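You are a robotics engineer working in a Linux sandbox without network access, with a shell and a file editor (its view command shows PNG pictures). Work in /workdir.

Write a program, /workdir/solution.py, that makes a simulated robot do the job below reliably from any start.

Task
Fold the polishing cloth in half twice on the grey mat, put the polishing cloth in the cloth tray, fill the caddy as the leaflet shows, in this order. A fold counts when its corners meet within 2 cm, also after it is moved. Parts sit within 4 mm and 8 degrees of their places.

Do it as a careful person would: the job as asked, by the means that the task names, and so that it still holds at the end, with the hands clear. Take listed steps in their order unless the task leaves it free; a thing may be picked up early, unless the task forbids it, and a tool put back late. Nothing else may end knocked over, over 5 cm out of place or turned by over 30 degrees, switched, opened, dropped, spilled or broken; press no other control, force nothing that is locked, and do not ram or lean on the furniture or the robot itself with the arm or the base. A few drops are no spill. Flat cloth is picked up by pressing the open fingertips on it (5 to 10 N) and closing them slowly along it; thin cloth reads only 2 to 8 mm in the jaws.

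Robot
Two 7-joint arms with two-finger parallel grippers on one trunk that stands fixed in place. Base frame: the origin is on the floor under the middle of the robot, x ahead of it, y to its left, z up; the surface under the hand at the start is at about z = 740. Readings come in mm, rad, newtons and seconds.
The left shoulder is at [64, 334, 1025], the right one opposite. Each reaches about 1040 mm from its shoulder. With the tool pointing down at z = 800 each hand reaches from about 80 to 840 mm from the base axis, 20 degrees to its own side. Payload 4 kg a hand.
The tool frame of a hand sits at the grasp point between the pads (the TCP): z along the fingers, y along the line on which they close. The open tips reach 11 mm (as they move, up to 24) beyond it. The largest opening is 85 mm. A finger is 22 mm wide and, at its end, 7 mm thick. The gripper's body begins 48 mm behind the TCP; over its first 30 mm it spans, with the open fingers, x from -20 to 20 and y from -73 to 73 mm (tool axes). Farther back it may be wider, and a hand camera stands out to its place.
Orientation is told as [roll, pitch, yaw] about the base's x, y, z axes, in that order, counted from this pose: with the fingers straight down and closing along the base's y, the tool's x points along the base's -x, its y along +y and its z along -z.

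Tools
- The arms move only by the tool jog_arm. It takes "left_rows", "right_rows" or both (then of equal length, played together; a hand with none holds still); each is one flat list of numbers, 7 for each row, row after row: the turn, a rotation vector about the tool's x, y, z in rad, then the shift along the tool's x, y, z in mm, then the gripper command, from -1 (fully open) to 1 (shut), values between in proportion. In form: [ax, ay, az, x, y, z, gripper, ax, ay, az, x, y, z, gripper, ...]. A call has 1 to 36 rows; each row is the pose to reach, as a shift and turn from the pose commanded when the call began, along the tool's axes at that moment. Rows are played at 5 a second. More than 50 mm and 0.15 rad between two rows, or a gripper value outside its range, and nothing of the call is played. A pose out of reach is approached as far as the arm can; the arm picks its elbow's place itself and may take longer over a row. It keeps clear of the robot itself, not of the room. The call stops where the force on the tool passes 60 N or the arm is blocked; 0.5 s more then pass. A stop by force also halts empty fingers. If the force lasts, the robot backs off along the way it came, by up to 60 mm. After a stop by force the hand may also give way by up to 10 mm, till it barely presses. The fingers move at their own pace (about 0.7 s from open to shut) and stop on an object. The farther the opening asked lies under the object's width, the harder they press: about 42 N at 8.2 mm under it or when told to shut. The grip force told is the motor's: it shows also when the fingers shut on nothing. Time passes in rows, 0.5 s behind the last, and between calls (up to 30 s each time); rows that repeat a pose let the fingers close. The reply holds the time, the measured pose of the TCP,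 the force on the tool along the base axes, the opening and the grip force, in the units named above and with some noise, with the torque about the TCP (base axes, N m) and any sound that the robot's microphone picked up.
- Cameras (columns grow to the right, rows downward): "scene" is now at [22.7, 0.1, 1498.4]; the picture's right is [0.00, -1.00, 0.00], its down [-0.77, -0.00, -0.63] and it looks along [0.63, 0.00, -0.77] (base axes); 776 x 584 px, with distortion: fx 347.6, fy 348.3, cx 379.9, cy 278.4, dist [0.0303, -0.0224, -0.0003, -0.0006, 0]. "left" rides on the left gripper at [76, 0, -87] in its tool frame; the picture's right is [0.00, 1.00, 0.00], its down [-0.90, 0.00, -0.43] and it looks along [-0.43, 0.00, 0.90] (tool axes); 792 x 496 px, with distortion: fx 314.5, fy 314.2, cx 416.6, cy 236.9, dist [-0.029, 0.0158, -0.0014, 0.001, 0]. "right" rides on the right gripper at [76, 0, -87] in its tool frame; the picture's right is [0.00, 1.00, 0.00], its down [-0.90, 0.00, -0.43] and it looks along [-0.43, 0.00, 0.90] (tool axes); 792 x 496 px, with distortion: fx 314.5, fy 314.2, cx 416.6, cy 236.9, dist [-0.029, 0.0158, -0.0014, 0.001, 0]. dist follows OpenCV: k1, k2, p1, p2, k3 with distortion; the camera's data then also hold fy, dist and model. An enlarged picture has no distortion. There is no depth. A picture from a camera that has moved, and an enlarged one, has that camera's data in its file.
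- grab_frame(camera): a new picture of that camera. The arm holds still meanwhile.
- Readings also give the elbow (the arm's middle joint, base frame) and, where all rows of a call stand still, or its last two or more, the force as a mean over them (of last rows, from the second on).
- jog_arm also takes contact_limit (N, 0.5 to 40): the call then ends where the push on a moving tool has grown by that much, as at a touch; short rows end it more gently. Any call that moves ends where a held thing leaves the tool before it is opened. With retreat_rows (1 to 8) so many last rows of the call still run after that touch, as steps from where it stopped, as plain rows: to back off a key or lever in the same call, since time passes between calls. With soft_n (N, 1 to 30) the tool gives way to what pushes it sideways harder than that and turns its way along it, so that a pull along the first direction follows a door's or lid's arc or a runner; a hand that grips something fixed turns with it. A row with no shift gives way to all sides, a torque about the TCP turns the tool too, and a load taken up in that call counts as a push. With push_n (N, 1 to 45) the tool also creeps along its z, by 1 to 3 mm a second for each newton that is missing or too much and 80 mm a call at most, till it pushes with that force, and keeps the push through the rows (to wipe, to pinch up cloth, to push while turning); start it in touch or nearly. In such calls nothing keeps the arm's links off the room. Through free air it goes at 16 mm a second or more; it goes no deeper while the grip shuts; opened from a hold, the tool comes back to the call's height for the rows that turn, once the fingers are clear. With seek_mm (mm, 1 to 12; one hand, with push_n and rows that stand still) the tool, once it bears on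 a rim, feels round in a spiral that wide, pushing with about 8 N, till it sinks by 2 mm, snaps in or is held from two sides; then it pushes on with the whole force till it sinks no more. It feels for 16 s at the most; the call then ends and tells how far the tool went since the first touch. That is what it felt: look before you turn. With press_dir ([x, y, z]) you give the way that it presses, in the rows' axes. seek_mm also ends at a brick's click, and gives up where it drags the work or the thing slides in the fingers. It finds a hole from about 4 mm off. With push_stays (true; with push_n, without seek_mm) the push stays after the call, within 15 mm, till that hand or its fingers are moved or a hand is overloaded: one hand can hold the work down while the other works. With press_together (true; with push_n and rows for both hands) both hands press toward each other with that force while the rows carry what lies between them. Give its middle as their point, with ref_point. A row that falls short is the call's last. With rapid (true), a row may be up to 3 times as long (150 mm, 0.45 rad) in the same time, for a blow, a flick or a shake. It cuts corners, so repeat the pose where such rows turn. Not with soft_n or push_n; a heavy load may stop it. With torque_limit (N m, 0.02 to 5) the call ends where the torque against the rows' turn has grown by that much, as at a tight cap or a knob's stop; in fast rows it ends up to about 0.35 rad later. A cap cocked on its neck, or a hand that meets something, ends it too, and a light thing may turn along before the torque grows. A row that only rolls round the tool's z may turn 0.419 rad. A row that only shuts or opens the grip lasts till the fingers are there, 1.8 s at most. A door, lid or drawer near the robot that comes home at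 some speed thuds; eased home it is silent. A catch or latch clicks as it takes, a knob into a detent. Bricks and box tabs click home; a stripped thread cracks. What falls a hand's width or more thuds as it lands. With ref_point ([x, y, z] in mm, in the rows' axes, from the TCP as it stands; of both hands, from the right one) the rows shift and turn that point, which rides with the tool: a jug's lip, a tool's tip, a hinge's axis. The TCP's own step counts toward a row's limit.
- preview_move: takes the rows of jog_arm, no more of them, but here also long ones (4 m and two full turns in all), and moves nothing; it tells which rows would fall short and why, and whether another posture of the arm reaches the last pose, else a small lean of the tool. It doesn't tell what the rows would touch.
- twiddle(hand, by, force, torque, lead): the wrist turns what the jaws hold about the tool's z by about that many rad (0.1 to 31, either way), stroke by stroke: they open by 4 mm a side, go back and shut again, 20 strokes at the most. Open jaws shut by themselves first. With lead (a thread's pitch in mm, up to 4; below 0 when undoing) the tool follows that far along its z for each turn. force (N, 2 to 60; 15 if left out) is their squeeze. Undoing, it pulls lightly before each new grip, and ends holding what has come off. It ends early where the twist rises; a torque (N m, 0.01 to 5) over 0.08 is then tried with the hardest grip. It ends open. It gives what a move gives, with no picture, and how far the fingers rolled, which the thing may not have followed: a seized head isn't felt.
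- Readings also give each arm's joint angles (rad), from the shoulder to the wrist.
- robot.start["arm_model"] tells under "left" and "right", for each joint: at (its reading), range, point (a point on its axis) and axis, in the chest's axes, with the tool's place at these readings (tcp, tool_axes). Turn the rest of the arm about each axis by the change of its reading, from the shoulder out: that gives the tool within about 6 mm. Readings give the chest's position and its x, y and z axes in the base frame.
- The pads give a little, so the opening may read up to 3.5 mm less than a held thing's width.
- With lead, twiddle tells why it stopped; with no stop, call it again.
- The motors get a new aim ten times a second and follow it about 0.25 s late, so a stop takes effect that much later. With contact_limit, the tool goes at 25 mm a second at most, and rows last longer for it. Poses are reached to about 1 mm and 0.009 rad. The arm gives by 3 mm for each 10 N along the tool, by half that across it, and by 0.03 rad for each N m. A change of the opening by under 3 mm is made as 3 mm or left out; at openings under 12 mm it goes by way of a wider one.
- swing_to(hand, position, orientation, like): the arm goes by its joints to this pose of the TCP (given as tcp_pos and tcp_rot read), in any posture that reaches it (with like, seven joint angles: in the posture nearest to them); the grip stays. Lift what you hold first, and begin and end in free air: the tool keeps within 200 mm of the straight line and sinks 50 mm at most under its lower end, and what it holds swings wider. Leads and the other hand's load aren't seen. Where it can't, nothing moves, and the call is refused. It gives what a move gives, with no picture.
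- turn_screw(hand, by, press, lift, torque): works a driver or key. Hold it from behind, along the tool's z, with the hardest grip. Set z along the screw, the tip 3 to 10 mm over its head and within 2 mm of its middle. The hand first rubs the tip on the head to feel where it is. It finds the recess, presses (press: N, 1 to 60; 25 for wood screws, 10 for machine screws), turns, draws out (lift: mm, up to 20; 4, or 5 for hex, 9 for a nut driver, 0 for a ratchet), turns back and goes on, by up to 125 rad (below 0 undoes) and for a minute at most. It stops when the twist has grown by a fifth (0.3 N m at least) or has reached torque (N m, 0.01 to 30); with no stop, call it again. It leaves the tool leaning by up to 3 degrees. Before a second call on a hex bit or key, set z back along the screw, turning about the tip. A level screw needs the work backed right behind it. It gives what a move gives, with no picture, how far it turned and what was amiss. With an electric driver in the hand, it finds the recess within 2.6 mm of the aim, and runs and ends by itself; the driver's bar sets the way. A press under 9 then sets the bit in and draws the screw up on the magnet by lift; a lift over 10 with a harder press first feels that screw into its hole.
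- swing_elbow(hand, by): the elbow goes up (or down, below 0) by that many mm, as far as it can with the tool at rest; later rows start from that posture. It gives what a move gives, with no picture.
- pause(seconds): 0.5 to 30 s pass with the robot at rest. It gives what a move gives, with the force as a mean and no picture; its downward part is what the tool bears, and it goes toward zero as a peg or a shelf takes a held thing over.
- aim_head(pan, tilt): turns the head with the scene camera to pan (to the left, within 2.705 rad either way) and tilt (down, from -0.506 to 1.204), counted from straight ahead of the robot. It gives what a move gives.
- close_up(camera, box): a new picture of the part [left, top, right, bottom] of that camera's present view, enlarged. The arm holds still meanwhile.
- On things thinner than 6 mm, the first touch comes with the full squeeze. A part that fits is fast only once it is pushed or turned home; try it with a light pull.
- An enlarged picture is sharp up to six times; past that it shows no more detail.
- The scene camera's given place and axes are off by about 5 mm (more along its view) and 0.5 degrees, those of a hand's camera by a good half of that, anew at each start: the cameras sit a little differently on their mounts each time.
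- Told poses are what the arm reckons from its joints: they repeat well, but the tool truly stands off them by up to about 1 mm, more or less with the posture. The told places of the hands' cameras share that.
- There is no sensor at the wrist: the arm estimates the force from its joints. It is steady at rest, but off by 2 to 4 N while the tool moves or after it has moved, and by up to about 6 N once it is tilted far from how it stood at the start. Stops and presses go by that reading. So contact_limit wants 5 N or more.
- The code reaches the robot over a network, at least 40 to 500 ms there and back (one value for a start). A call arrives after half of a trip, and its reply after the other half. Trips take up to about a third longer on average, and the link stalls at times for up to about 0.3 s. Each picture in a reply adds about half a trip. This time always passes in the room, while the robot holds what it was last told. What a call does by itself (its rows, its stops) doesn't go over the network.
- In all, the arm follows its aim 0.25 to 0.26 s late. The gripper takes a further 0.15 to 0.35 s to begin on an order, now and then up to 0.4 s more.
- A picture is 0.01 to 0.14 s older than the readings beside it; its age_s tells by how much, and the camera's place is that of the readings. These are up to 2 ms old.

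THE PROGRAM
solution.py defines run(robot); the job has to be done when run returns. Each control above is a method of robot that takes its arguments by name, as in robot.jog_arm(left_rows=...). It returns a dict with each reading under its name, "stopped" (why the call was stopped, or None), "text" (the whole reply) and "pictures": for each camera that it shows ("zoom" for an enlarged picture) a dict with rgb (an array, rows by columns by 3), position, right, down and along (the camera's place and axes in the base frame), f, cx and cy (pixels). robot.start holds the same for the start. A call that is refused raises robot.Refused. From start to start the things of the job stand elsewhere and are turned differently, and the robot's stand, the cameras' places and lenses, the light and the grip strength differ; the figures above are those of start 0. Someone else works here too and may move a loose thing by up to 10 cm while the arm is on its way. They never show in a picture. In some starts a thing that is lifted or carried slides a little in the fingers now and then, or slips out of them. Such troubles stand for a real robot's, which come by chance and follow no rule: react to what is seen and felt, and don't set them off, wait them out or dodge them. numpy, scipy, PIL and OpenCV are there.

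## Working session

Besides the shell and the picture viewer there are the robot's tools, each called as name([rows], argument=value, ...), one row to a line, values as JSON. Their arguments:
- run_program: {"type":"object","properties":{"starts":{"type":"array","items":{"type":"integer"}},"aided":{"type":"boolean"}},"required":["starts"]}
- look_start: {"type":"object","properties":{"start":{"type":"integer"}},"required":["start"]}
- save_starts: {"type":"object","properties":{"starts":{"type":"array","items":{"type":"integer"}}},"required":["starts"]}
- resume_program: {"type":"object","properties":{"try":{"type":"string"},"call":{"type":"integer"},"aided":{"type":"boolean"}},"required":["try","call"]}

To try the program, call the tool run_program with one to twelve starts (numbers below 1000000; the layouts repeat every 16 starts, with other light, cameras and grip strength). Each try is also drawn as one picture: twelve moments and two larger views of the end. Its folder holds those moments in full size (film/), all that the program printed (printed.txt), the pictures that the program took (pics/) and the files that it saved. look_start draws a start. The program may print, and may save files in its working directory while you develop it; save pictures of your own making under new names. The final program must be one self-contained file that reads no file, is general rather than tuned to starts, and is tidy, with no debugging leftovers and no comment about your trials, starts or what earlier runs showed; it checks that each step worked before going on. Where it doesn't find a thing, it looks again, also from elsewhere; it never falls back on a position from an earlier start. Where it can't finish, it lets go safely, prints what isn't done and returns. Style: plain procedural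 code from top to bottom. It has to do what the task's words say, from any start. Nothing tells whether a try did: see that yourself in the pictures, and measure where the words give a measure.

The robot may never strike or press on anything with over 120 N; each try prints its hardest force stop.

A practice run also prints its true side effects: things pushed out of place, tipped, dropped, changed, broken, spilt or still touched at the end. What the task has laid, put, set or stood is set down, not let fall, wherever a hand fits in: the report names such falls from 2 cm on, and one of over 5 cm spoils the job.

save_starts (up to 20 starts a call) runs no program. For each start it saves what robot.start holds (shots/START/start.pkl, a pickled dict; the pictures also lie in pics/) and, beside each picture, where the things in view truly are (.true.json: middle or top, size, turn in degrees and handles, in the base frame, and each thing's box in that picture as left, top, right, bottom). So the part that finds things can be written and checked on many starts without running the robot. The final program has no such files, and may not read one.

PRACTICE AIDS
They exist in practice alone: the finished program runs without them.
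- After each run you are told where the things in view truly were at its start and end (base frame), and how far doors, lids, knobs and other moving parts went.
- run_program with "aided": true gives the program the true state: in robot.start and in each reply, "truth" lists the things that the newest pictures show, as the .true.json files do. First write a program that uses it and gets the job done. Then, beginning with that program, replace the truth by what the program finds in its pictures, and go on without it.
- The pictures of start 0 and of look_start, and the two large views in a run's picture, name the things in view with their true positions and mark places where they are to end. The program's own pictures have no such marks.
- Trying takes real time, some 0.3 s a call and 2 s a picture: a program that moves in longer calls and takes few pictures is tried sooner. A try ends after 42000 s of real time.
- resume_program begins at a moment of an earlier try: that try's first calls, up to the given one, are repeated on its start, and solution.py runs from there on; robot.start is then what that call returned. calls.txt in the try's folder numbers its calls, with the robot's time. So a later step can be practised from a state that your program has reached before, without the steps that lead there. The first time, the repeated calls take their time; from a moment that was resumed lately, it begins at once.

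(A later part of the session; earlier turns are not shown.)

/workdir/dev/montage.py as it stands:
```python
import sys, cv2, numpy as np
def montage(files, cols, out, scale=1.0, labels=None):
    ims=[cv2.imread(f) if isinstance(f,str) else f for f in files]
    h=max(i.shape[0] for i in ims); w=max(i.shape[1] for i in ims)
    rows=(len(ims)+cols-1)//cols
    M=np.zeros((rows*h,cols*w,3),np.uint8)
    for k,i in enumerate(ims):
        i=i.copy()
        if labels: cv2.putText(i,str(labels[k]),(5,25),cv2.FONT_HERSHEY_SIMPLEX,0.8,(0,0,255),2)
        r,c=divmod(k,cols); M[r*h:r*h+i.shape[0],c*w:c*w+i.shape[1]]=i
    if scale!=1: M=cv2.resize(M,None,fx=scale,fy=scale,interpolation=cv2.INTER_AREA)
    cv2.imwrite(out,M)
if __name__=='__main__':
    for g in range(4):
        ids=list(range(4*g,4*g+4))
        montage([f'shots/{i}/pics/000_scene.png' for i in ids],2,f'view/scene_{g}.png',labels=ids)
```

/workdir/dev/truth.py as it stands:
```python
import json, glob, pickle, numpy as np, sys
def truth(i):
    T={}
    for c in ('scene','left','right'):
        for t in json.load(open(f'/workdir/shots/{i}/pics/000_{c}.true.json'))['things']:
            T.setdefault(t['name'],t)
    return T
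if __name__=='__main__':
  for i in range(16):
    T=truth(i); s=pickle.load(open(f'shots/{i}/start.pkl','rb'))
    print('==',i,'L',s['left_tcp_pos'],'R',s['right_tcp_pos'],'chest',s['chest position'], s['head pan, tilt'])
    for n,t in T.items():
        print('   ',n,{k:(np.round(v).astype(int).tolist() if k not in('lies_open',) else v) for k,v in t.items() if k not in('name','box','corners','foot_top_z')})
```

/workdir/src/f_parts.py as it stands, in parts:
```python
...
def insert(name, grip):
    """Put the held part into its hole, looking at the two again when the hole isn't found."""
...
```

```bash
cd /workdir && cut -c1-260 runs/043_start1390/out.txt; ls runs/043_start1390/pics; cat dev/dl.py | head -40
```

```text
#1 [0 2] grab_ restore<experiment scene
#2 [177 4] jog_a step_aside<fold_again<experiment |l [421.2,229.3,929.3] F[0,0,0] w30.2 e[175,285,1427] j0.60 |r [422.5,-371.7,929.5] F[0,1,0] w29.9 e[179,-310,1428] j0.57 
#3 [177 5] close cloth_outline<fold_again<experiment scene
truth [[-8,144,4],[16,-162,6],[14,-156,2],[-11,151,1]]
depth 146.58 5.28
#4 [180 12] jog_a sweep<pinch<fold_again |l [525.7,75.7,786.9] F[0,0,2] w54.4 e[321,184,1321] j0.94 
#5 [182 20] jog_a sweep<pinch<fold_again |l [525.7,75.1,762.2] F[0,-3,4] w54.4 e[333,178,1307] j0.94 
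F 3.70
#6 [184 51] jog_a sweep<pinch<fold_again |l [527.9,50.1,765.3] F[-2,2,8] w2.9 e[329,164,1302] j0.99 
W 2 2.90
#7 [186 78] jog_a carry<fold_again<experiment |l [532.4,66.9,773.6] F[-2,-1,6] w2.5 e[422,454,1200] j0.93 
#8 [189 129] jog_a sweep<pinch<fold_again |r [454.0,70.4,787.3] F[1,1,0] w55.1 e[221,-56,1301] j1.04 
#9 [191 161] jog_a sweep<pinch<fold_again |r [453.8,69.9,761.8] F[0,1,1] w55.1 e[228,-48,1288] j1.03 
F 1.40
#10 [193 196] jog_a sweep<pinch<fold_again |r [455.6,44.9,765.6] F[0,4,4] w2.9 e[231,-61,1300] j0.95 
W 2 2.90
#11 [194 217] jog_a pinch<fold_again<experiment |r [455.3,42.3,782.7] F[0,1,0] w24.1 e[226,-69,1310] j0.95 
#12 [196 236] jog_a sweep<pinch<fold_again |r [453.4,68.3,786.6] F[-1,0,-1] w58.0 e[220,-55,1300] j1.04 
#13 [198 263] jog_a sweep<pinch<fold_again |r [453.5,68.2,761.6] F[0,0,0] w58.0 e[227,-46,1287] j1.03 
F -0.20
#14 [200 296] jog_a sweep<pinch<fold_again |r [455.9,40.8,765.4] F[-1,3,2] w2.9 e[229,-59,1299] j0.95 
W 2 2.90
#15 [201 310] jog_a pinch<fold_again<experiment |r [455.4,40.4,782.5] F[0,1,-2] w24.1 e[225,-67,1309] j0.96 
#16 [202 325] jog_a sweep<pinch<fold_again |r [454.0,67.4,786.6] F[0,2,-1] w60.8 e[220,-52,1298] j1.06 
#17 [204 347] jog_a sweep<pinch<fold_again |r [454.2,67.4,761.7] F[1,3,2] w60.8 e[226,-44,1285] j1.04 
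F 2.00
#18 [206 374] jog_a sweep<pinch<fold_again |r [456.0,38.5,765.3] F[0,4,3] w4.3 e[231,-59,1298] j0.96 
W 2 4.30
#19 [208 396] jog_a carry<fold_again<experiment |l [535.6,44.1,793.2] F[0,-3,1] w2.5 e[418,433,1220] j0.92 |r [458.1,17.4,801.6] F[0,2,-1] w4.3 e[229,-94,1329] j0.90 
#20 [208 399] close left_behind<fold_again<experiment right
behind 0.00 [[-35,13,5],[-46,-245,-31],[-45,-243,-37],[-29,2,8]]
#21 [212 440] jog_a carry<fold_again<experiment |l [545.9,-174.1,778.9] F[-1,0,1] w2.5 e[386,188,1250] j1.09 |r [473.0,-175.5,778.9] F[0,0,1] w4.0 e[333,-347,1344] j0.56 
#22 [212 443] close fold_again<experiment right
#23 [212 448] close fold_again<experiment scene
K landed [[35,-88,28],[13,-158,6],[14,-156,1],[44,-99,27]] 37.00 76.60
#24 [213 466] jog_a fold_again<experiment |l [545.8,-173.9,784.7] F[-1,-1,1] w26.3 e[383,189,1254] j1.09 |r [473.4,-175.3,781.9] F[0,0,0] w25.9 e[331,-347,1346] j0.56 
#25 [213 468] close fold_again<experiment right
#26 [213 473] close fold_again<experiment scene
K opened [[28,-81,19],[13,-158,6],[14,-156,1],[41,-83,19]] 36.00 81.10
#27 [216 502] jog_a fold_again<experiment |l [550.6,-179.5,842.9] F[0,-1,2] w26.3 e[354,184,1288] j1.14 |r [477.5,-220.7,835.8] F[0,2,-2] w25.9 e[289,-365,1376] j0.60 
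#28 [220 515] jog_a step_aside<fold_again<experiment |l [422.1,228.9,930.0] F[0,0,2] w30.2 e[177,292,1427] j0.61 |r [422.2,-371.0,929.9] F[0,0,0] w29.9 e[173,-341,1430] j0.58 
#29 [220 518] close has_flap<fold_again<experiment scene
flap 523
Traceback (most recent call last):
  File "solution.py", line 1971, in run
    try: (globals().get('experiment') or main_run)(Spy(robot))
         ~~~~~~~~~~~~~~~~~~~~~~~~~~~~~~~~~~~~~~~~~^^^^^^^^^^^^
  File "solution.py", line 1921, in experiment
    fold_again(corners, 5.28, 41); tag('patted')
    ~~~~~~~~~~^^^^^^^^^^^^^^^^^^^
  File "solution.py", line 1663, in fold_again
    need(not has_flap(corners["right"]), "a layer of the cloth flipped over")
    ~~~~^^^^^^^^^^^^^^^^^^^^^^^^^^^^^^^^^^^^^^^^^^^^^^^^^^^^^^^^^^^^^^^^^^^^^
  File "solution.py", line 66, in need
    raise Failed(trouble)
<run_path>.Failed: a layer of the cloth flipped over

114_scene.json
114_scene.png
116_zoom.json
116_zoom.png
136_zoom.json
136_zoom.png
138_zoom.json
138_zoom.png
139_zoom.json
139_zoom.png
141_zoom.json
141_zoom.png
142_zoom.json
142_zoom.png
146_zoom.json
146_zoom.png
import sys,importlib; sys.path.insert(0,'/workdir'); sys.path.insert(0,'/workdir/dev')
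import glob
exec(''.join(open(f).read() for f in sorted(glob.glob('/workdir/src/[a-y]_*.py'))),globals())
from logs import load,starts,pic,tr
from montage import montage
from truth import truth
def note(*a): print(*[np.round(x,2) if isinstance(x,(float,np.ndarray)) else x for x in a])
def V(e): return view_of(pic(e))
def bgr(v): return np.ascontiguousarray(v['rgb'][...,::-1])
def show(ims,cols=3,scale=1,lab=None): montage(ims,cols,'/workdir/view/a.png',scale,lab)
def VV(e):
    v=V(e); f=e.get('fix',{}).get(e['kw']['camera'])
    return develop(corrected(v,f) if f is not None else v)
def pics(run,st,rx):
    import re
    return [e for e in load(run,st) if 'pic' in e and re.search(rx,e['who']+' '+e['kw']['camera'])]
def over(v,name,foot,axis,im=None,col=(255,0,255)):
    im=bgr(v).copy() if im is None else im
    for sh,pr in PARTS[name]['shape']:
        cv2.polylines(im,[cv2.convexHull((project(v,foot+rings(pr)@axes_along(axis).T)*16).astype(np.int32))],True,col,1,cv2.LINE_AA,4)
    return im
def world(st):
    T=truth(st%16); m=vec(*T['grey mat']['top']); state.update(front=m[0]-345,wall=m[1]-458,seated=set(),tried=[],parts={})
    state['leaflet']=vec(m[0]+120,m[1]+35,740),vec(m[0]+120,m[1]-365,740); state['cameras']={'scene':{'place':vec(23,0,1498)}}
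    return T
```

```bash
cd /workdir && python3 -c "
import sys; sys.path.insert(0,'dev')
import cv2
from montage import montage
ims=[cv2.imread(f'runs/043_start1390/pics/{n}_zoom.png') for n in (116,136,138,139,141,142,146)]
montage(ims,4,'view/a.png',0.6,['before','behind','landed r','landed s','opened r','opened s','end'])
"
```

```text
(no output)
```

View /workdir/view/a.png

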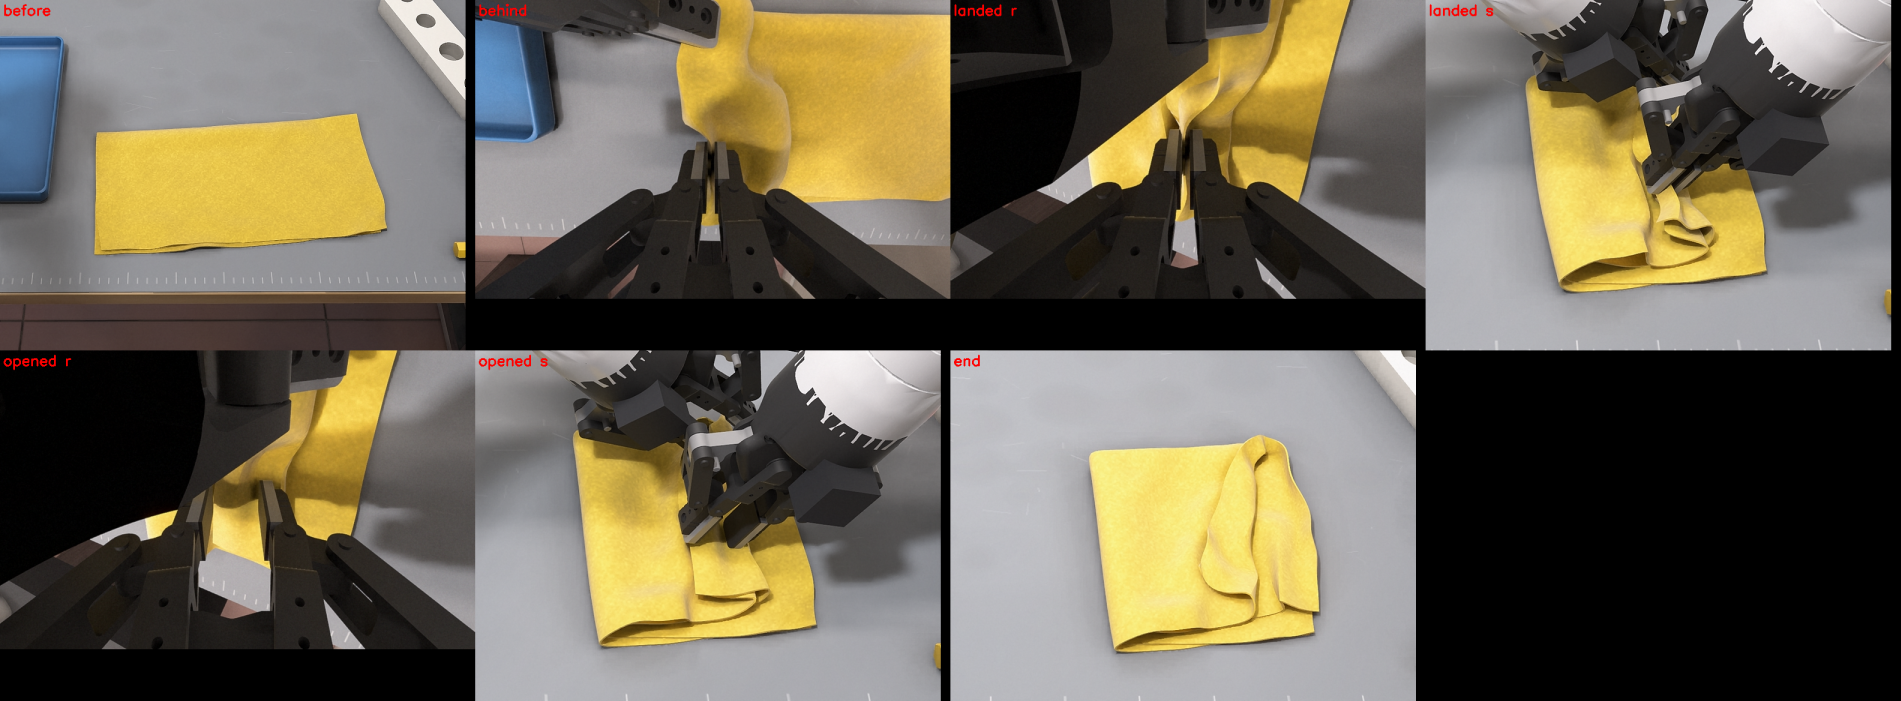

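```bash
cd /workdir && python3 dev/st.py 042; cat dev/st.py
```

```text
1377 1: 3 l  -2,  8 z1 r  -4, 14 z3 skew -2 | l   6,  2 z2 r  -1,  5 z11 skew -1 |
     2: 1  -6,  4, 7    3, -4,11   -2,  4,11 = 13 |  -6,  4, 7    3, -4,11   -2,  4,11 = 13 | err  -1,  0 mem  -1, -1
     3: 2   0,  0, 7   12, -7,14    9, 12, 9 = 20 |   0,  0, 7   10, -8,11    4,  6, 8 = 17 | err  -1,  0 mem  -2, -1
1378 1: 2 l  24,-15 z4 r   3, -3 z12 skew 52 | l  24,-11 z4 r  -3, -1 z11 skew 53 |
1379 1: 6 l  -6,  5 z9 r   4, 15 z3 skew -9 | l   1, -1 z9 r   2, -2 z1 skew 7 |
     2: 3   1,  0, 2   -1,-16, 0    7,-15, 9 = 19 |   1,  1, 2   -2, -9, 0    3, -4,10 = 12 | err   0,  0 mem   4, -3
     3: 3   2,  1, 2    5, -7, 5   11, 15, 9 = 23 |   2, -5, 0   -4,-12, 2   -7,  9,11 = 23 | err   0,-11 mem  -2, -1
1380 1: 4 l  -7,-12 z1 r   3, -6 z10 skew -4 | l  -3, -7 z2 r   5, -8 z11 skew -2 |
     2: 1   1, -3, 9    4, -7,11    2, -2,10 = 14 |   1, -3, 9    4, -7,11    2, -2,10 = 14 | err   0, -3 mem  -1, -2
     3: 2   2,  1,10    7, -2,15    7, 14,12 = 20 |   0, -3, 8    2,-12,14    0,  3, 9 = 19 | err  -3, -2 mem  -2,  0
1381 1: 3 l -15,-17 z1 r   7, -9 z11 skew -1 | l   1, -7 z3 r   6, -2 z11 skew -1 |
     2: 1   0,  0, 7    6, -8,14    3, -5,14 = 17 |   0,  0, 7    6, -8,14    3, -5,14 = 17 | err   1,  2 mem  -2, -1
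     3: 2   3,  1, 8   10, -5,14    6, 10,12 = 18 |   2, -1, 8    7,-14,12    2,  1,12 = 20 | err   1,  1 mem   0, -1
1382 1: 4 l  -1,-10 z3 r  -2, 18 z9 skew -4 | l   2,  2 z1 r   0, 13 z12 skew -4 |
     2: 2  -5, 12, 7   14,-11,12    1, -6,14 = 30 |  -5, 11, 7   14,-11,13   -4,  1,15 = 30 | err  -1,  0 mem  -3, -2
     3: 2   1,  8, 7   26,  0,19   11, 14,12 = 32 |   0,  4, 7   19,-11,16    1,  3,15 = 27 | err   1,  2 mem  -1, -1
1383 1: 2 l  13,-10 z3 r   1,  0 z4 skew -5 | l  10,-12 z3 r  -3, -2 z4 skew -5 |
1384 1: 3 l  10, -3 z3 r  12,  6 z3 skew -5 | l   5, -3 z3 r   5,  1 z10 skew -3 |
     2: 2  -1, -1, 6    8,-11,11    5, -9,11 = 17 |  -2, -1, 7    6, -8,10   -1, -3,10 = 14 | err   0,  1 mem   1, -1
     3: 2   3,  0, 7   16, -5,11   14,  2,10 = 20 |   0,  0, 8    2, -5,11   -1,  3,10 = 12 | err  -1,  0 mem  -1, -1
1385 1: 4 l -19,  4 z1 r -20, 25 z10 skew -1 | l  -6, -1 z2 r  -2,  6 z12 skew -1 |
     2: 4   1, 12,12    9,-33, 0   14,-29, 6 = 47 |  -4,  8, 9    8,-29, 0    3,-13, 8 = 40 | err  -1, -1 mem   5,-18
     3: 2  -1, 10, 8   19,-10,10   30, 16, 6 = 35 |  -1,  9, 8   15,-13, 8    8,  4, 7 = 27 | err  -1, -1 mem   0,  0
1387 1: 5 l  22,-12 z3 r  19,  9 z3 skew -10 | l  -2,-12 z2 r -19,  7 z1 skew 6 |
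     2: 3 -25, 22,-2  -12,-17, 6   -8, -9,16 = 42 | -22, 23,-1  -23,-16, 2  -28, -2,15 = 39 | err   1,  0 mem -22,  5
     3: 3 -32,  2, 1  -20,-25,11  -28,  5,10 = 34 | -32,  2, 0  -19,-25,11  -19,  5, 9 = 33 | err   1, -1 mem -20,  5
1388 1: 4 l -25,-89 z7 r  12, -4 z3 skew 15 | l  -1, -4 z3 r   4,  7 z10 skew 43 |
     2: 2   2,  8, 7    5,-16, 0   15,-12,13 = 25 |  -3,  8, 5   -6,-14, 0   -3, -7,12 = 23 | err   1,  0 mem  -3, -7
     3: 2   0,  7, 8    4, -2, 6   10,  9,14 = 19 |  -2,  6, 6   -3, -8, 6   -1,  3,14 = 14 | err   1,  1 mem  -1, -1
1390 1: 1 l   3, -7 z4 r   2, -6 z6 skew -25 | l   3, -7 z4 r   2, -6 z6 skew -25 |
     2: 5   0, -6, 6    9,-34, 1   34, 64, 4 =101 |  -1, -7, 5   13,-40, 0   -5, -8,11 = 42 | err   0, -1 mem   4, -3
     3: 2   2,  6, 7   21,-21, 4    3, 10,11 = 37 |   2,  5, 6   22,-29,-1    2,  1,12 = 40 | err   0,  1 mem   0,  0
# st.py RUN : corner offsets through the stages (x,y rel. to L0; L2 rel. to L3 after fold 1)
import sys; a=sys.argv[1:]; sys.argv=sys.argv[:1]
exec(open('/workdir/dev/pv.py').read())
f=lambda v:'%3d,%3d'%tuple(np.round(v[:2]))
for run in a:
  for st in starts(run):
    S=[s for s in peeks(run,st) if s['k'] is not None]; groups=[]
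    for s in S:
        stage=1 if s['layers']==2 else 2 if s['hand']=='right' else 3
        if not groups or groups[-1][0]!=stage: groups.append((stage,[]))
        groups[-1][1].append(s)
    for stage,G in groups:
        if stage==1:
            l=[s for s in G if s['side']==1]; r=[s for s in G if s['side']==-1]; L=(r[-1]['want'][1],r[-1]['want'][0],l[-1]['want'][0],l[-1]['want'][1])
            print(st,'1:',len(l),*[f"l {f(k[L[2]]-k[L[3]])} z{k[L[2]][2]-740:.0f} r {f(k[L[1]]-k[L[0]])} z{k[L[1]][2]-740:.0f} skew {(k[L[3]]-k[L[0]])[0]:.0f} |" for k in (l[0]['k'],l[-1]['k'])])
        else:
            print('    ',f'{stage}:',len(G),*[' '.join(f'{f(k[i]-k[L[0]])},{(k[i]-k[L[0]])[2]:2.0f} ' for i in L[1:])+f'={cdist(k,k).max():3.0f} |' for k in (G[0]['k'],G[-1]['k'])], 'err',f(G[-1]['top']-G[-1]['k'][L[3]]),'mem',f(G[-1]['corner']-G[-1]['k'][L[0]]))
```

```bash
cd /workdir && cat src/a_core.py
```

```text
"""Fold the polishing cloth twice, lay it in the tray, then fill the cleaning caddy.

Lengths are in mm, angles in rad, places in the robot's base frame.
"""
import cv2
import numpy as np
from scipy import ndimage
from scipy.fft import irfft2, rfft2
from scipy.optimize import least_squares, minimize
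from scipy.spatial.distance import cdist
from scipy.spatial.transform import Rotation

HANDS = ("left", "right")
SIDE = {"left": 1, "right": -1}
OTHER = {"left": "right", "right": "left"}
X, Y, Z = np.eye(3)
TOOL_DOWN = np.diag([-1.0, 1.0, -1.0])
TABLE = 740.0
OPEN = 85.0

SHOULDER = {"left": np.array([60.0, 332.0, 1025.0]), "right": np.array([60.0, -332.0, 1025.0])}
UPPER_ARM, FOREARM, WRIST_TO_TCP = 421.0, 314.5, 309.5
JOINT_SIGN = {"left": np.array([-1, 1, 1, 1, 1, 1, 1]), "right": np.array([1, 1, -1, 1, -1, 1, -1])}
JOINT_LIMIT = np.array([3.054, 2.199, 3.054, 2.53, 3.054, 2.042, 3.054])

MAT = (690, 910)
TRAY = (230, 22)
LEAFLET = 420
CLOTH = 315
CADDY = (204, 58, 28)
COLOURS = {"teal": (187, 19, 0.17), "red": (9, 16, 0.55), "green": (135, 32, 0.2), "yellow": (48, 14, 0.38), "blue": (209, 13, 0.33)}
# In the leaflet's order. Shapes are rings (height, radius) from the foot up; a hole is (place along the caddy, diameter).
PARTS = {
    "cleaner bottle": {
        "colour": "teal", "width": 34, "squeeze": 28, "middle": 44, "grip": 72, "slope": 0, "label": True,
        "hole": (76, 35.6),
        "shape": [("colour", [(0, 17), (28, 17)]), ("unsure", [(28, 17), (68, 17)]), ("colour", [(68, 17), (76, 17), (82, 11)]),
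                  ("white", [(82, 9.5), (97, 9.5), (112, 6.5)])]},
    "dust blower": {
        "colour": "red", "width": 50, "squeeze": 40, "middle": 57, "grip": 59, "slope": 0.2, "label": False,
        "hole": (18, 29.6),
        "shape": [("black", [(0, 14), (26, 14)]),
                  ("colour", [(26, 14), (33, 20), (44, 24), (57, 25), (70, 24.5), (81, 21), (89, 13)]),
                  ("black", [(89, 9), (98, 4)]), ("black", [(98, 4), (128, 2)])]},
    "swab tube": {
        "colour": "green", "width": 24, "squeeze": 19, "middle": 42, "grip": 72, "slope": 0, "label": True,
        "hole": (-38, 24.6),
        "shape": [("colour", [(0, 11.5), (30, 11.5)]), ("white", [(30, 11.5), (61, 11.5)]), ("colour", [(61, 11.5), (68, 11.5)]),
                  ("colour", [(68, 12.5), (83, 12.5)])]},
    "lens brush": {
        "colour": "yellow", "width": 17, "squeeze": 9, "middle": 42, "grip": 64, "slope": 0, "label": False,
        "hole": (-84, 19),
        "shape": [("colour", [(0, 8.6), (84, 8.6)]), ("unsure", [(84, 6), (98, 6)]), ("black", [(98, 6), (115, 7.5), (125, 5)])]},
}
HOLE_DEPTH = 23

state = {}


class Failed(Exception):
    """A step did not work out."""


def need(condition, trouble):
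    if not condition:
        raise Failed(trouble)


# ---------------------------------------------------------------- geometry

def vec(*values):
    return np.array(values, float)


def norm(v):
    return float(np.linalg.norm(v))


def unit(v):
    return np.asarray(v, float) / (norm(v) + 1e-12)


def level(p, z=0.0):
    return vec(p[0], p[1], z)


def heading(angle):
    return vec(np.cos(angle), np.sin(angle), 0)


def bearing(v):
    return float(np.arctan2(v[1], v[0]))


def wrap(angle):
    return (angle + np.pi) % (2 * np.pi) - np.pi


def spin(axis, angle):
    return Rotation.from_rotvec(unit(axis) * angle).as_matrix()


def turn_between(first, second):
    return Rotation.from_matrix(second @ first.T).as_rotvec()


def upright(camera_side):
    """The tool straight down, with its camera on the given side."""
    x = unit(level(camera_side))
    return np.column_stack([x, np.cross(-Z, x), -Z])


def pointed(R, toward, angle):
    """The tool tipped so that its fingers point more toward a level direction."""
    return spin(np.cross(-Z, level(toward)), angle) @ R


def tip_length(gap):
    """How far the fingertips reach beyond the TCP at this opening."""
    return 24 - 57.15 + np.sqrt(57.15 ** 2 - (gap / 2 - 6.2) ** 2)


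def tips_at(p, R, gap=0.0):
    """The waypoint that has the middle of the fingertips at p."""
    return p - tip_length(gap) * R[:, 2], R, gap


# ---------------------------------------------------------------- arms

def pose(hand):
    now = state["now"]
    R = Rotation.from_euler("xyz", now[hand + "_tcp_rot"]).as_matrix() @ TOOL_DOWN
    return np.array(now[hand + "_tcp_pos"], float), R


def tips(hand):
    p, R = pose(hand)
    return p + tip_length(state["gap"][hand]) * R[:, 2]


def width(hand):
    return state["now"][hand + "_gripper_width"]


def joints(hand):
    return np.array(state["now"][hand + "_joint angles"])


def move(ways, step=40.0, hold=0, **options):
    """Play each hand's waypoints (place, rotation, opening; None keeps it) in straight lines.

    Returns whether the hands got there.
    """
    ways = {hand: way if isinstance(way, list) else [way] for hand, way in ways.items()}
    last = {hand: (*state["aim"][hand], state["gap"][hand]) for hand in ways}
    rows = {hand: [] for hand in ways}
    for goals in zip(*ways.values()):
        count, legs = 1, {}
        for hand, goal in zip(ways, goals):
            goal = (*goal, None, None)
            p, R, gap = (old if new is None else new for old, new in zip(last[hand], goal))
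            turn = Rotation.from_matrix(last[hand][1].T @ R).as_rotvec()
            count = max(count, int(np.ceil(max(norm(p - last[hand][0]) / step, norm(turn) / 0.145))))
            legs[hand] = (*last[hand][:2], p - last[hand][0], turn, gap)
            last[hand] = (p, R, gap)
        for hand, (p, R, shift, turn, gap) in legs.items():
            rows[hand] += [(p + shift * k, R @ Rotation.from_rotvec(turn * k).as_matrix(), gap)
                           for k in np.arange(1, count + 1) / count]
    rows = {hand: played + played[-1:] * hold for hand, played in rows.items()}
    while rows[hand]:
        count = safe_rows(rows.get("right", []), 92)
        if count == 0:
            raise_elbow()
            count = safe_rows(rows["right"], 92) or min(safe_rows(rows["right"], 62), 4)
            need(count, "the right elbow would come too near the wall")
        lists = {}
        for hand in ways:
            p0, R0 = state["aim"][hand]
            lists[hand + "_rows"] = [
                float(number) for p, R, gap in rows[hand][:count]
                for number in (*Rotation.from_matrix(R0.T @ R).as_rotvec(), *R0.T @ (p - p0), 1 - 2 * gap / OPEN)]
        state["now"] = now = state["robot"].jog_arm(**lists, **options)
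        arrived = not now["stopped"] and "out of reach" not in now["text"]
        for hand in ways:
            p, R, state["gap"][hand] = rows[hand][:count][-1]
            state["aim"][hand] = (p, R) if arrived and "push_n" not in options else pose(hand)
            del rows[hand][:count]
        if not arrived:
            return False
    return True


def arm_at(hand, angles):
    """The tool's place and rotation, the joints' places and their axes at these joint angles."""
    model, R, shift, points, axes = state["arms"][hand], np.eye(3), state["now"]["chest position"], [], []
    for at, point, axis, angle in zip(model["at"], model["point"], model["axis"], angles):
        points.append(R @ point + shift)
        axes.append(R @ axis)
        turn = spin(axes[-1], angle - at)
        R, shift = turn @ R, turn @ (shift - points[-1]) + points[-1]
    return R @ model["tcp"] + shift, R @ np.transpose(model["tool_axes"]), np.array(points), np.array(axes)


def elbow_strayed(hand):
    """How far the elbow is from its highest place."""
    return norm(state["now"][hand + "_elbow"] - posture(hand, *state["aim"][hand])[1])


def raise_elbow():
    """Bring the right elbow back up and away from the wall, with the hand staying where it is."""
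    if elbow_strayed("right") > 25:
        if pose("right")[0][2] > 930 and "right" not in state["pinching"]:
            swing("right", *state["aim"]["right"])
        elif joints("right")[5] > 0.25:
            state["now"] = state["robot"].swing_elbow(hand="right", by=150)


def safe_rows(rows, margin):
    """How many of these rows the right arm can play, by the least joint motion, before its elbow nears the wall."""
    angles, wall = joints("right"), state.get("wall", -490)
    first = arm_at("right", angles)[2][3, 1]
    for count, (p, R, _) in enumerate(rows[:36]):
        for _ in range(3):
            at, turned, points, axes = arm_at("right", angles)
            slopes = np.hstack([np.cross(axes, at - points) / 1000, axes]).T
            angles = angles + np.linalg.lstsq(slopes, np.append((p - at) / 1000, turn_between(turned, R)), rcond=0.01)[0]
        if points[3, 1] < min(np.clip(posture("right", p, R)[1][1] - 20, wall + 62, wall + margin), max(first - 2, wall + 56)):
            return count
    return 36


def swing(hand, p, R):
    """Go by the joints to a pose in free air, ending with the elbow up."""
    rot = Rotation.from_matrix(R @ TOOL_DOWN).as_euler("xyz")
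    state["now"] = now = state["robot"].swing_to(hand=hand, position=[float(v) for v in p], orientation=list(map(float, rot)),
                                                 like=[float(v) for v in posture(hand, p, R)[0]])
    state["aim"][hand] = pose(hand)
    need(not now["stopped"], f"the {hand} arm was stopped on its way")


def posture(hand, p, R):
    """Joint angles, elbow place and room to the arm's limits (rad) at a pose, with the elbow up."""
    wrist, shoulder = p - WRIST_TO_TCP * R[:, 2], SHOULDER[hand]
    span, line = norm(wrist - shoulder), unit(wrist - shoulder)
    hinge = unit(np.cross(Z, line))
    along = min((UPPER_ARM ** 2 - FOREARM ** 2 + span ** 2) / (2 * span), UPPER_ARM)
    upper = along * line + np.sqrt(UPPER_ARM ** 2 - along ** 2) * np.cross(line, hinge)
    fore = unit(wrist - shoulder - upper)
    M = np.array([np.cross(hinge, fore), hinge, fore]) @ R @ np.diag([-1.0, -1.0, 1.0])
    angles = vec(bearing(line), np.arctan2(upper @ unit(level(line)), upper[2]), 0, np.arccos(np.clip(fore @ unit(upper), -1, 1)),
                 np.arctan2(M[1, 2], M[0, 2]), np.arccos(np.clip(M[2, 2], -1, 1)), np.arctan2(M[2, 1], -M[2, 0]))
    room = min(*(JOINT_LIMIT - np.abs(angles)), angles[3] - 0.1, angles[5] - 0.2)
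    return angles * JOINT_SIGN[hand], shoulder + upper, room
```

```bash
cd /workdir && for s in 1377 1380 1381 1382 1384 1388; do echo == $s; grep -B2 -A14 '^K twice' runs/042_start$s/out.txt | cut -c1-170 | grep -v '^truth\|^F ' ; done | head -70; cat dev/tf.py; python3 dev/tf.py 042
```

```text
== 1377
P r 4 [-4,-147,13] [-2,-147] err [-1.26,0.24,1] [-1.01,4.24] mem [-1.01,-1.01] rel [[3,-4,11],[-6,4,7],[0,0,0],[-2,4,11]] [3, 2] 13
error [4.25,-2.25,0]
K twice [[2,-156,12],[-7,-148,8],[-1,-152,1],[-3,-148,12]] 27.00 12.70
#146 [287 1640] jog_a step_aside<folded_outline<put_in_tray |l [414.4,279.0,930.2] F[1,1,0] w29.7 e[167,310,1431] j0.56 |r [416.2,-322.1,931.1] F[0,0,-1] w29.7 e[168,-305
#147 [289 1644] jog_a folded_outline<put_in_tray<fold_cloth |l [374.4,457.3,940.8] F[1,0,0] w29.7 e[145,350,1436] j0.52 
#148 [289 1645] close find_tray_again<folded_outline<put_in_tray scene
tray [520,300,0] 0.96
#149 [289 1647] close cloth_outline<folded_outline<put_in_tray scene
square [158,170] 376.94 216.82
#150 [294 1654] jog_a sweep<pinch<draw_into_tray |l [473.9,-35.4,786.7] F[1,0,1] w44.4 e[298,133,1310] j1.03 
#151 [296 1664] jog_a sweep<pinch<draw_into_tray |l [474.3,-35.9,763.2] F[1,1,5] w44.9 e[307,126,1298] j1.02 
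#152 [298 1691] jog_a sweep<pinch<draw_into_tray |l [475.1,-55.8,766.3] F[1,6,10] w12.1 e[304,116,1293] j1.07 
W 3 12.10
#153 [304 1742] jog_a carry<draw_into_tray<succeeds |l [519.4,379.3,780.9] F[2,-1,0] w8.8 e[313,538,1290] j0.87 
#154 [306 1761] jog_a release<draw_into_tray<succeeds |l [519.2,379.1,784.1] F[2,0,0] w24.0 e[311,537,1292] j0.87 
== 1380
P r 4 [10,-167,13] [10,-164] err [-0.03,-2.97,2] [1.97,-2.47] mem [-1.03,-2.47] rel [[4,-7,11],[1,-3,9],[0,0,0],[2,-2,10]] [3, 2] 14
error [-0.97,-1.93,0]
K twice [[13,-169,12],[10,-165,10],[9,-162,1],[11,-164,11]] 24.00 13.60
#151 [278 1607] jog_a step_aside<folded_outline<put_in_tray |l [524.3,178.0,929.9] F[1,1,-1] w29.9 e[263,270,1388] j0.96 |r [524.1,-421.5,930.1] F[1,0,0] w29.6 e[255,-376
#152 [280 1612] jog_a folded_outline<put_in_tray<fold_cloth |l [484.8,357.5,940.5] F[0,0,0] w29.9 e[217,342,1415] j0.79 
#153 [280 1613] close find_tray_again<folded_outline<put_in_tray scene
tray [669,201,0] 0.97
#154 [280 1614] close cloth_outline<folded_outline<put_in_tray scene
square [161,169] 389.79 226.57
#155 [285 1624] jog_a sweep<pinch<draw_into_tray |l [586.2,-146.3,787.1] F[-1,2,0] w43.9 e[343,77,1206] j0.95 
#156 [287 1636] jog_a sweep<pinch<draw_into_tray |l [586.7,-146.5,764.7] F[-2,2,5] w43.9 e[347,73,1195] j0.99 
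#157 [289 1657] jog_a sweep<pinch<draw_into_tray |l [588.3,-166.6,767.8] F[-1,6,9] w11.2 e[346,62,1179] j0.93 
W 3 11.20
#158 [295 1714] jog_a carry<draw_into_tray<succeeds |l [669.0,279.2,780.5] F[-1,0,-1] w3.7 e[407,455,1226] j1.03 
#159 [296 1723] jog_a release<draw_into_tray<succeeds |l [670.2,279.3,784.2] F[0,1,-2] w23.5 e[407,455,1228] j1.02 
== 1381
P r 4 [-4,-161,13] [-9,-159] err [0.84,1.61,-2] [-1.66,-0.64] mem [-2.16,-0.64] rel [[6,-8,14],[0,0,7],[0,0,0],[3,-5,14]] [3, 2] 17
error [-4.01,-1.06,0]
K twice [[-2,-166,15],[-8,-158,8],[-8,-158,1],[-5,-163,15]] 24.00 17.20
#145 [299 1554] jog_a step_aside<folded_outline<put_in_tray |l [473.3,278.1,930.5] F[0,1,0] w30.0 e[214,316,1416] j0.74 |r [473.7,-324.0,930.4] F[0,0,0] w30.4 e[213,-308,
#146 [301 1557] jog_a folded_outline<put_in_tray<fold_cloth |l [432.6,459.0,940.8] F[0,0,1] w30.0 e[185,370,1424] j0.69 
#147 [301 1559] close find_tray_again<folded_outline<put_in_tray scene
tray [619,301,0] 0.96
#148 [301 1560] close cloth_outline<folded_outline<put_in_tray scene
square [159,168] 381.88 222.60
#149 [305 1568] jog_a sweep<pinch<draw_into_tray |l [522.6,-40.5,786.9] F[0,-1,1] w44.0 e[330,140,1286] j1.17 
#150 [307 1582] jog_a sweep<pinch<draw_into_tray |l [522.7,-40.5,763.4] F[-1,1,6] w44.0 e[337,135,1274] j1.20 
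#151 [309 1614] jog_a sweep<pinch<draw_into_tray |l [525.1,-60.2,766.5] F[0,5,9] w7.6 e[335,123,1267] j1.18 
W 3 7.60
#152 [315 1673] jog_a carry<draw_into_tray<succeeds |l [619.0,381.1,781.4] F[1,-2,0] w3.2 e[366,523,1241] j1.01 
#153 [316 1688] jog_a release<draw_into_tray<succeeds |l [618.7,380.8,784.9] F[-1,-1,0] w24.4 e[365,522,1243] j1.00 
== 1382
P r 4 [-5,-152,13] [-3,-155] err [-1.05,-0.12,-3] [-2.8,-1.87] mem [-2.8,-2.37] rel [[14,-11,13],[-5,11,7],[0,0,0],[-4,1,15]] [3, 2] 30
error [4.24,-0.25,0]
K twice [[14,-164,14],[-5,-142,8],[0,-153,1],[-4,-152,16]] 27.00 29.70
#167 [323 1824] jog_a step_aside<folded_outline<put_in_tray |l [415.8,277.8,930.5] F[-1,1,-2] w30.5 e[166,293,1430] j0.56 |r [416.6,-323.9,930.7] F[1,2,0] w29.7 e[167,-30
#168 [325 1828] jog_a folded_outline<put_in_tray<fold_cloth |l [375.7,457.7,940.8] F[-1,0,0] w30.5 e[151,339,1436] j0.52 
#169 [325 1830] close find_tray_again<folded_outline<put_in_tray scene
tray [519,299,0] 0.95
#170 [325 1832] close cloth_outline<folded_outline<put_in_tray scene
square [162,168] 376.01 211.90
#171 [330 1838] jog_a sweep<pinch<draw_into_tray |l [470.7,-34.0,787.6] F[0,0,-1] w44.5 e[278,113,1312] j1.01 
#172 [332 1847] jog_a sweep<pinch<draw_into_tray |l [471.0,-34.3,763.9] F[-1,0,4] w44.8 e[287,106,1299] j1.00 
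#173 [334 1873] jog_a sweep<pinch<draw_into_tray |l [473.0,-53.7,766.7] F[-1,6,9] w3.1 e[285,97,1294] j1.05 
W 3 3.10
#174 [340 1938] jog_a carry<draw_into_tray<succeeds |l [519.4,378.2,782.2] F[-1,-2,0] w3.1 e[326,502,1302] j0.86 
#175 [342 1954] jog_a release<draw_into_tray<succeeds |l [519.5,378.1,785.3] F[-1,0,0] w24.4 e[324,501,1304] j0.86 
== 1384
P r 4 [-11,-156,13] [-3,-161] err [-0.28,1.1,2] [7,-8] mem [0.97,-0.65] rel [[6,-8,10],[-2,-1,7],[0,0,0],[-1,-3,10]] [3, 2] 14
error [4.23,4.26,0]
K twice [[-4,-162,11],[-12,-155,8],[-10,-154,1],[-11,-157,11]] 24.00 14.10
#173 [387 2097] jog_a step_aside<folded_outline<put_in_tray |l [390.6,228.7,930.1] F[0,-2,-2] w30.4 e[154,302,1434] j0.53 |r [391.0,-370.9,929.7] F[0,1,1] w29.6 e[149,-31
#174 [389 2101] jog_a folded_outline<put_in_tray<fold_cloth |l [350.5,407.7,940.4] F[0,-2,-2] w30.4 e[110,338,1442] j0.41 
# tf.py RUN.. : transfer: W, lag of each layer, and what each rub round did in the tray
import sys; a=sys.argv[1:]; sys.argv=sys.argv[:1]
exec(open('/workdir/dev/pv.py').read())
import re
f=lambda v:'%3d,%3d'%tuple(np.round(v[:2]))
for run in a:
  for st in starts(run):
    S=[s for s in peeks(run,st) if s['k'] is not None]
    ev=[];n=0
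    for l in open(f'/workdir/runs/{run}_start{st}/out.txt'):
        if l.startswith('#'): n=int(l.split()[0][1:])
        elif l.startswith('W 3') or l.startswith('W 2'): ev.append((n,l.split()[1],l.split()[2]))
    T=[s for s in S if s['layers']==4 and s['hand']=='left']
    if not T: continue
    B=[s for s in S if s['layers']==4 and s['hand']=='right' and s['n']<T[0]['n']][-1]
    l=[s for s in S if s['layers']==2 and s['side']==1 and s['n']<B['n']][-1]; r=[s for s in S if s['layers']==2 and s['side']==-1 and s['n']<B['n']][-1]
    L=(r['want'][1],r['want'][0],l['want'][0],l['want'][1]); rel=lambda s:s['k'][list(L[1:])]-s['k'][L[0]]
    if norm(rel(B)[2])>35: continue
    print(st,'W2',[w for n,k,w in ev if k=='2' and l['n']<n<B['n']],'W3',[w for n,k,w in ev if k=='3' and B['n']<n<T[0]['n']],'pre',rel(B)[:,1].round().astype(int),'lag',(rel(T[0])-rel(B))[:,1].round().astype(int),'dx',(rel(T[0])-rel(B))[:,0].round().astype(int),'rubs',*[(rel(b)-rel(a))[:,1].round().astype(int) for a,b in zip(T,T[1:])])
1377 W2 ['5.90', '5.30'] W3 ['12.10'] pre [ 4 -4  4] lag [-4 -3  8] dx [ 6  9 11] rubs [ 0 -1 -6]
1379 W2 ['6.00', '11.60', '4.40'] W3 ['10.80'] pre [ 1 -9 -4] lag [ 0  2 19] dx [1 7 8] rubs [ -6 -12 -22] [ 0  7 16]
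1380 W2 ['10.90', '7.10'] W3 ['11.20'] pre [-3 -7 -2] lag [ 4  5 16] dx [1 3 5] rubs [ -4 -10 -11]
1381 W2 ['6.40', '4.40'] W3 ['7.60'] pre [ 0 -8 -5] lag [ 1  3 15] dx [3 4 3] rubs [-2 -9 -9]
1382 W2 ['6.70', '3.90'] W3 ['3.10'] pre [ 11 -11   1] lag [-3 11 13] dx [ 6 12 15] rubs [ -4 -11 -11]
1384 W2 ['9.30', '4.10'] W3 ['7.50'] pre [-1 -8 -3] lag [1 3 5] dx [ 5 10 15] rubs [0 0 1]
1385 W2 ['4.10', '3.60'] W3 ['6.50'] pre [  8 -29 -13] lag [ 2 19 29] dx [ 3 11 27] rubs [ -1  -3 -12]
1387 W2 ['6.00', '3.60'] W3 ['7.20'] pre [ 23 -16  -2] lag [-21  -9   7] dx [-10   3   0] rubs [0 0 0] [0 0 0]
1388 W2 ['2.90', '3.10'] W3 ['6.80'] pre [  8 -14  -7] lag [-1 12 16] dx [ 3 10 13] rubs [-1 -6 -6]
1390 W2 ['4.70', '4.30'] W3 ['2.90'] pre [ -7 -40  -8] lag [13 19 18] dx [3 8 8] rubs [-1 -8 -9]
```

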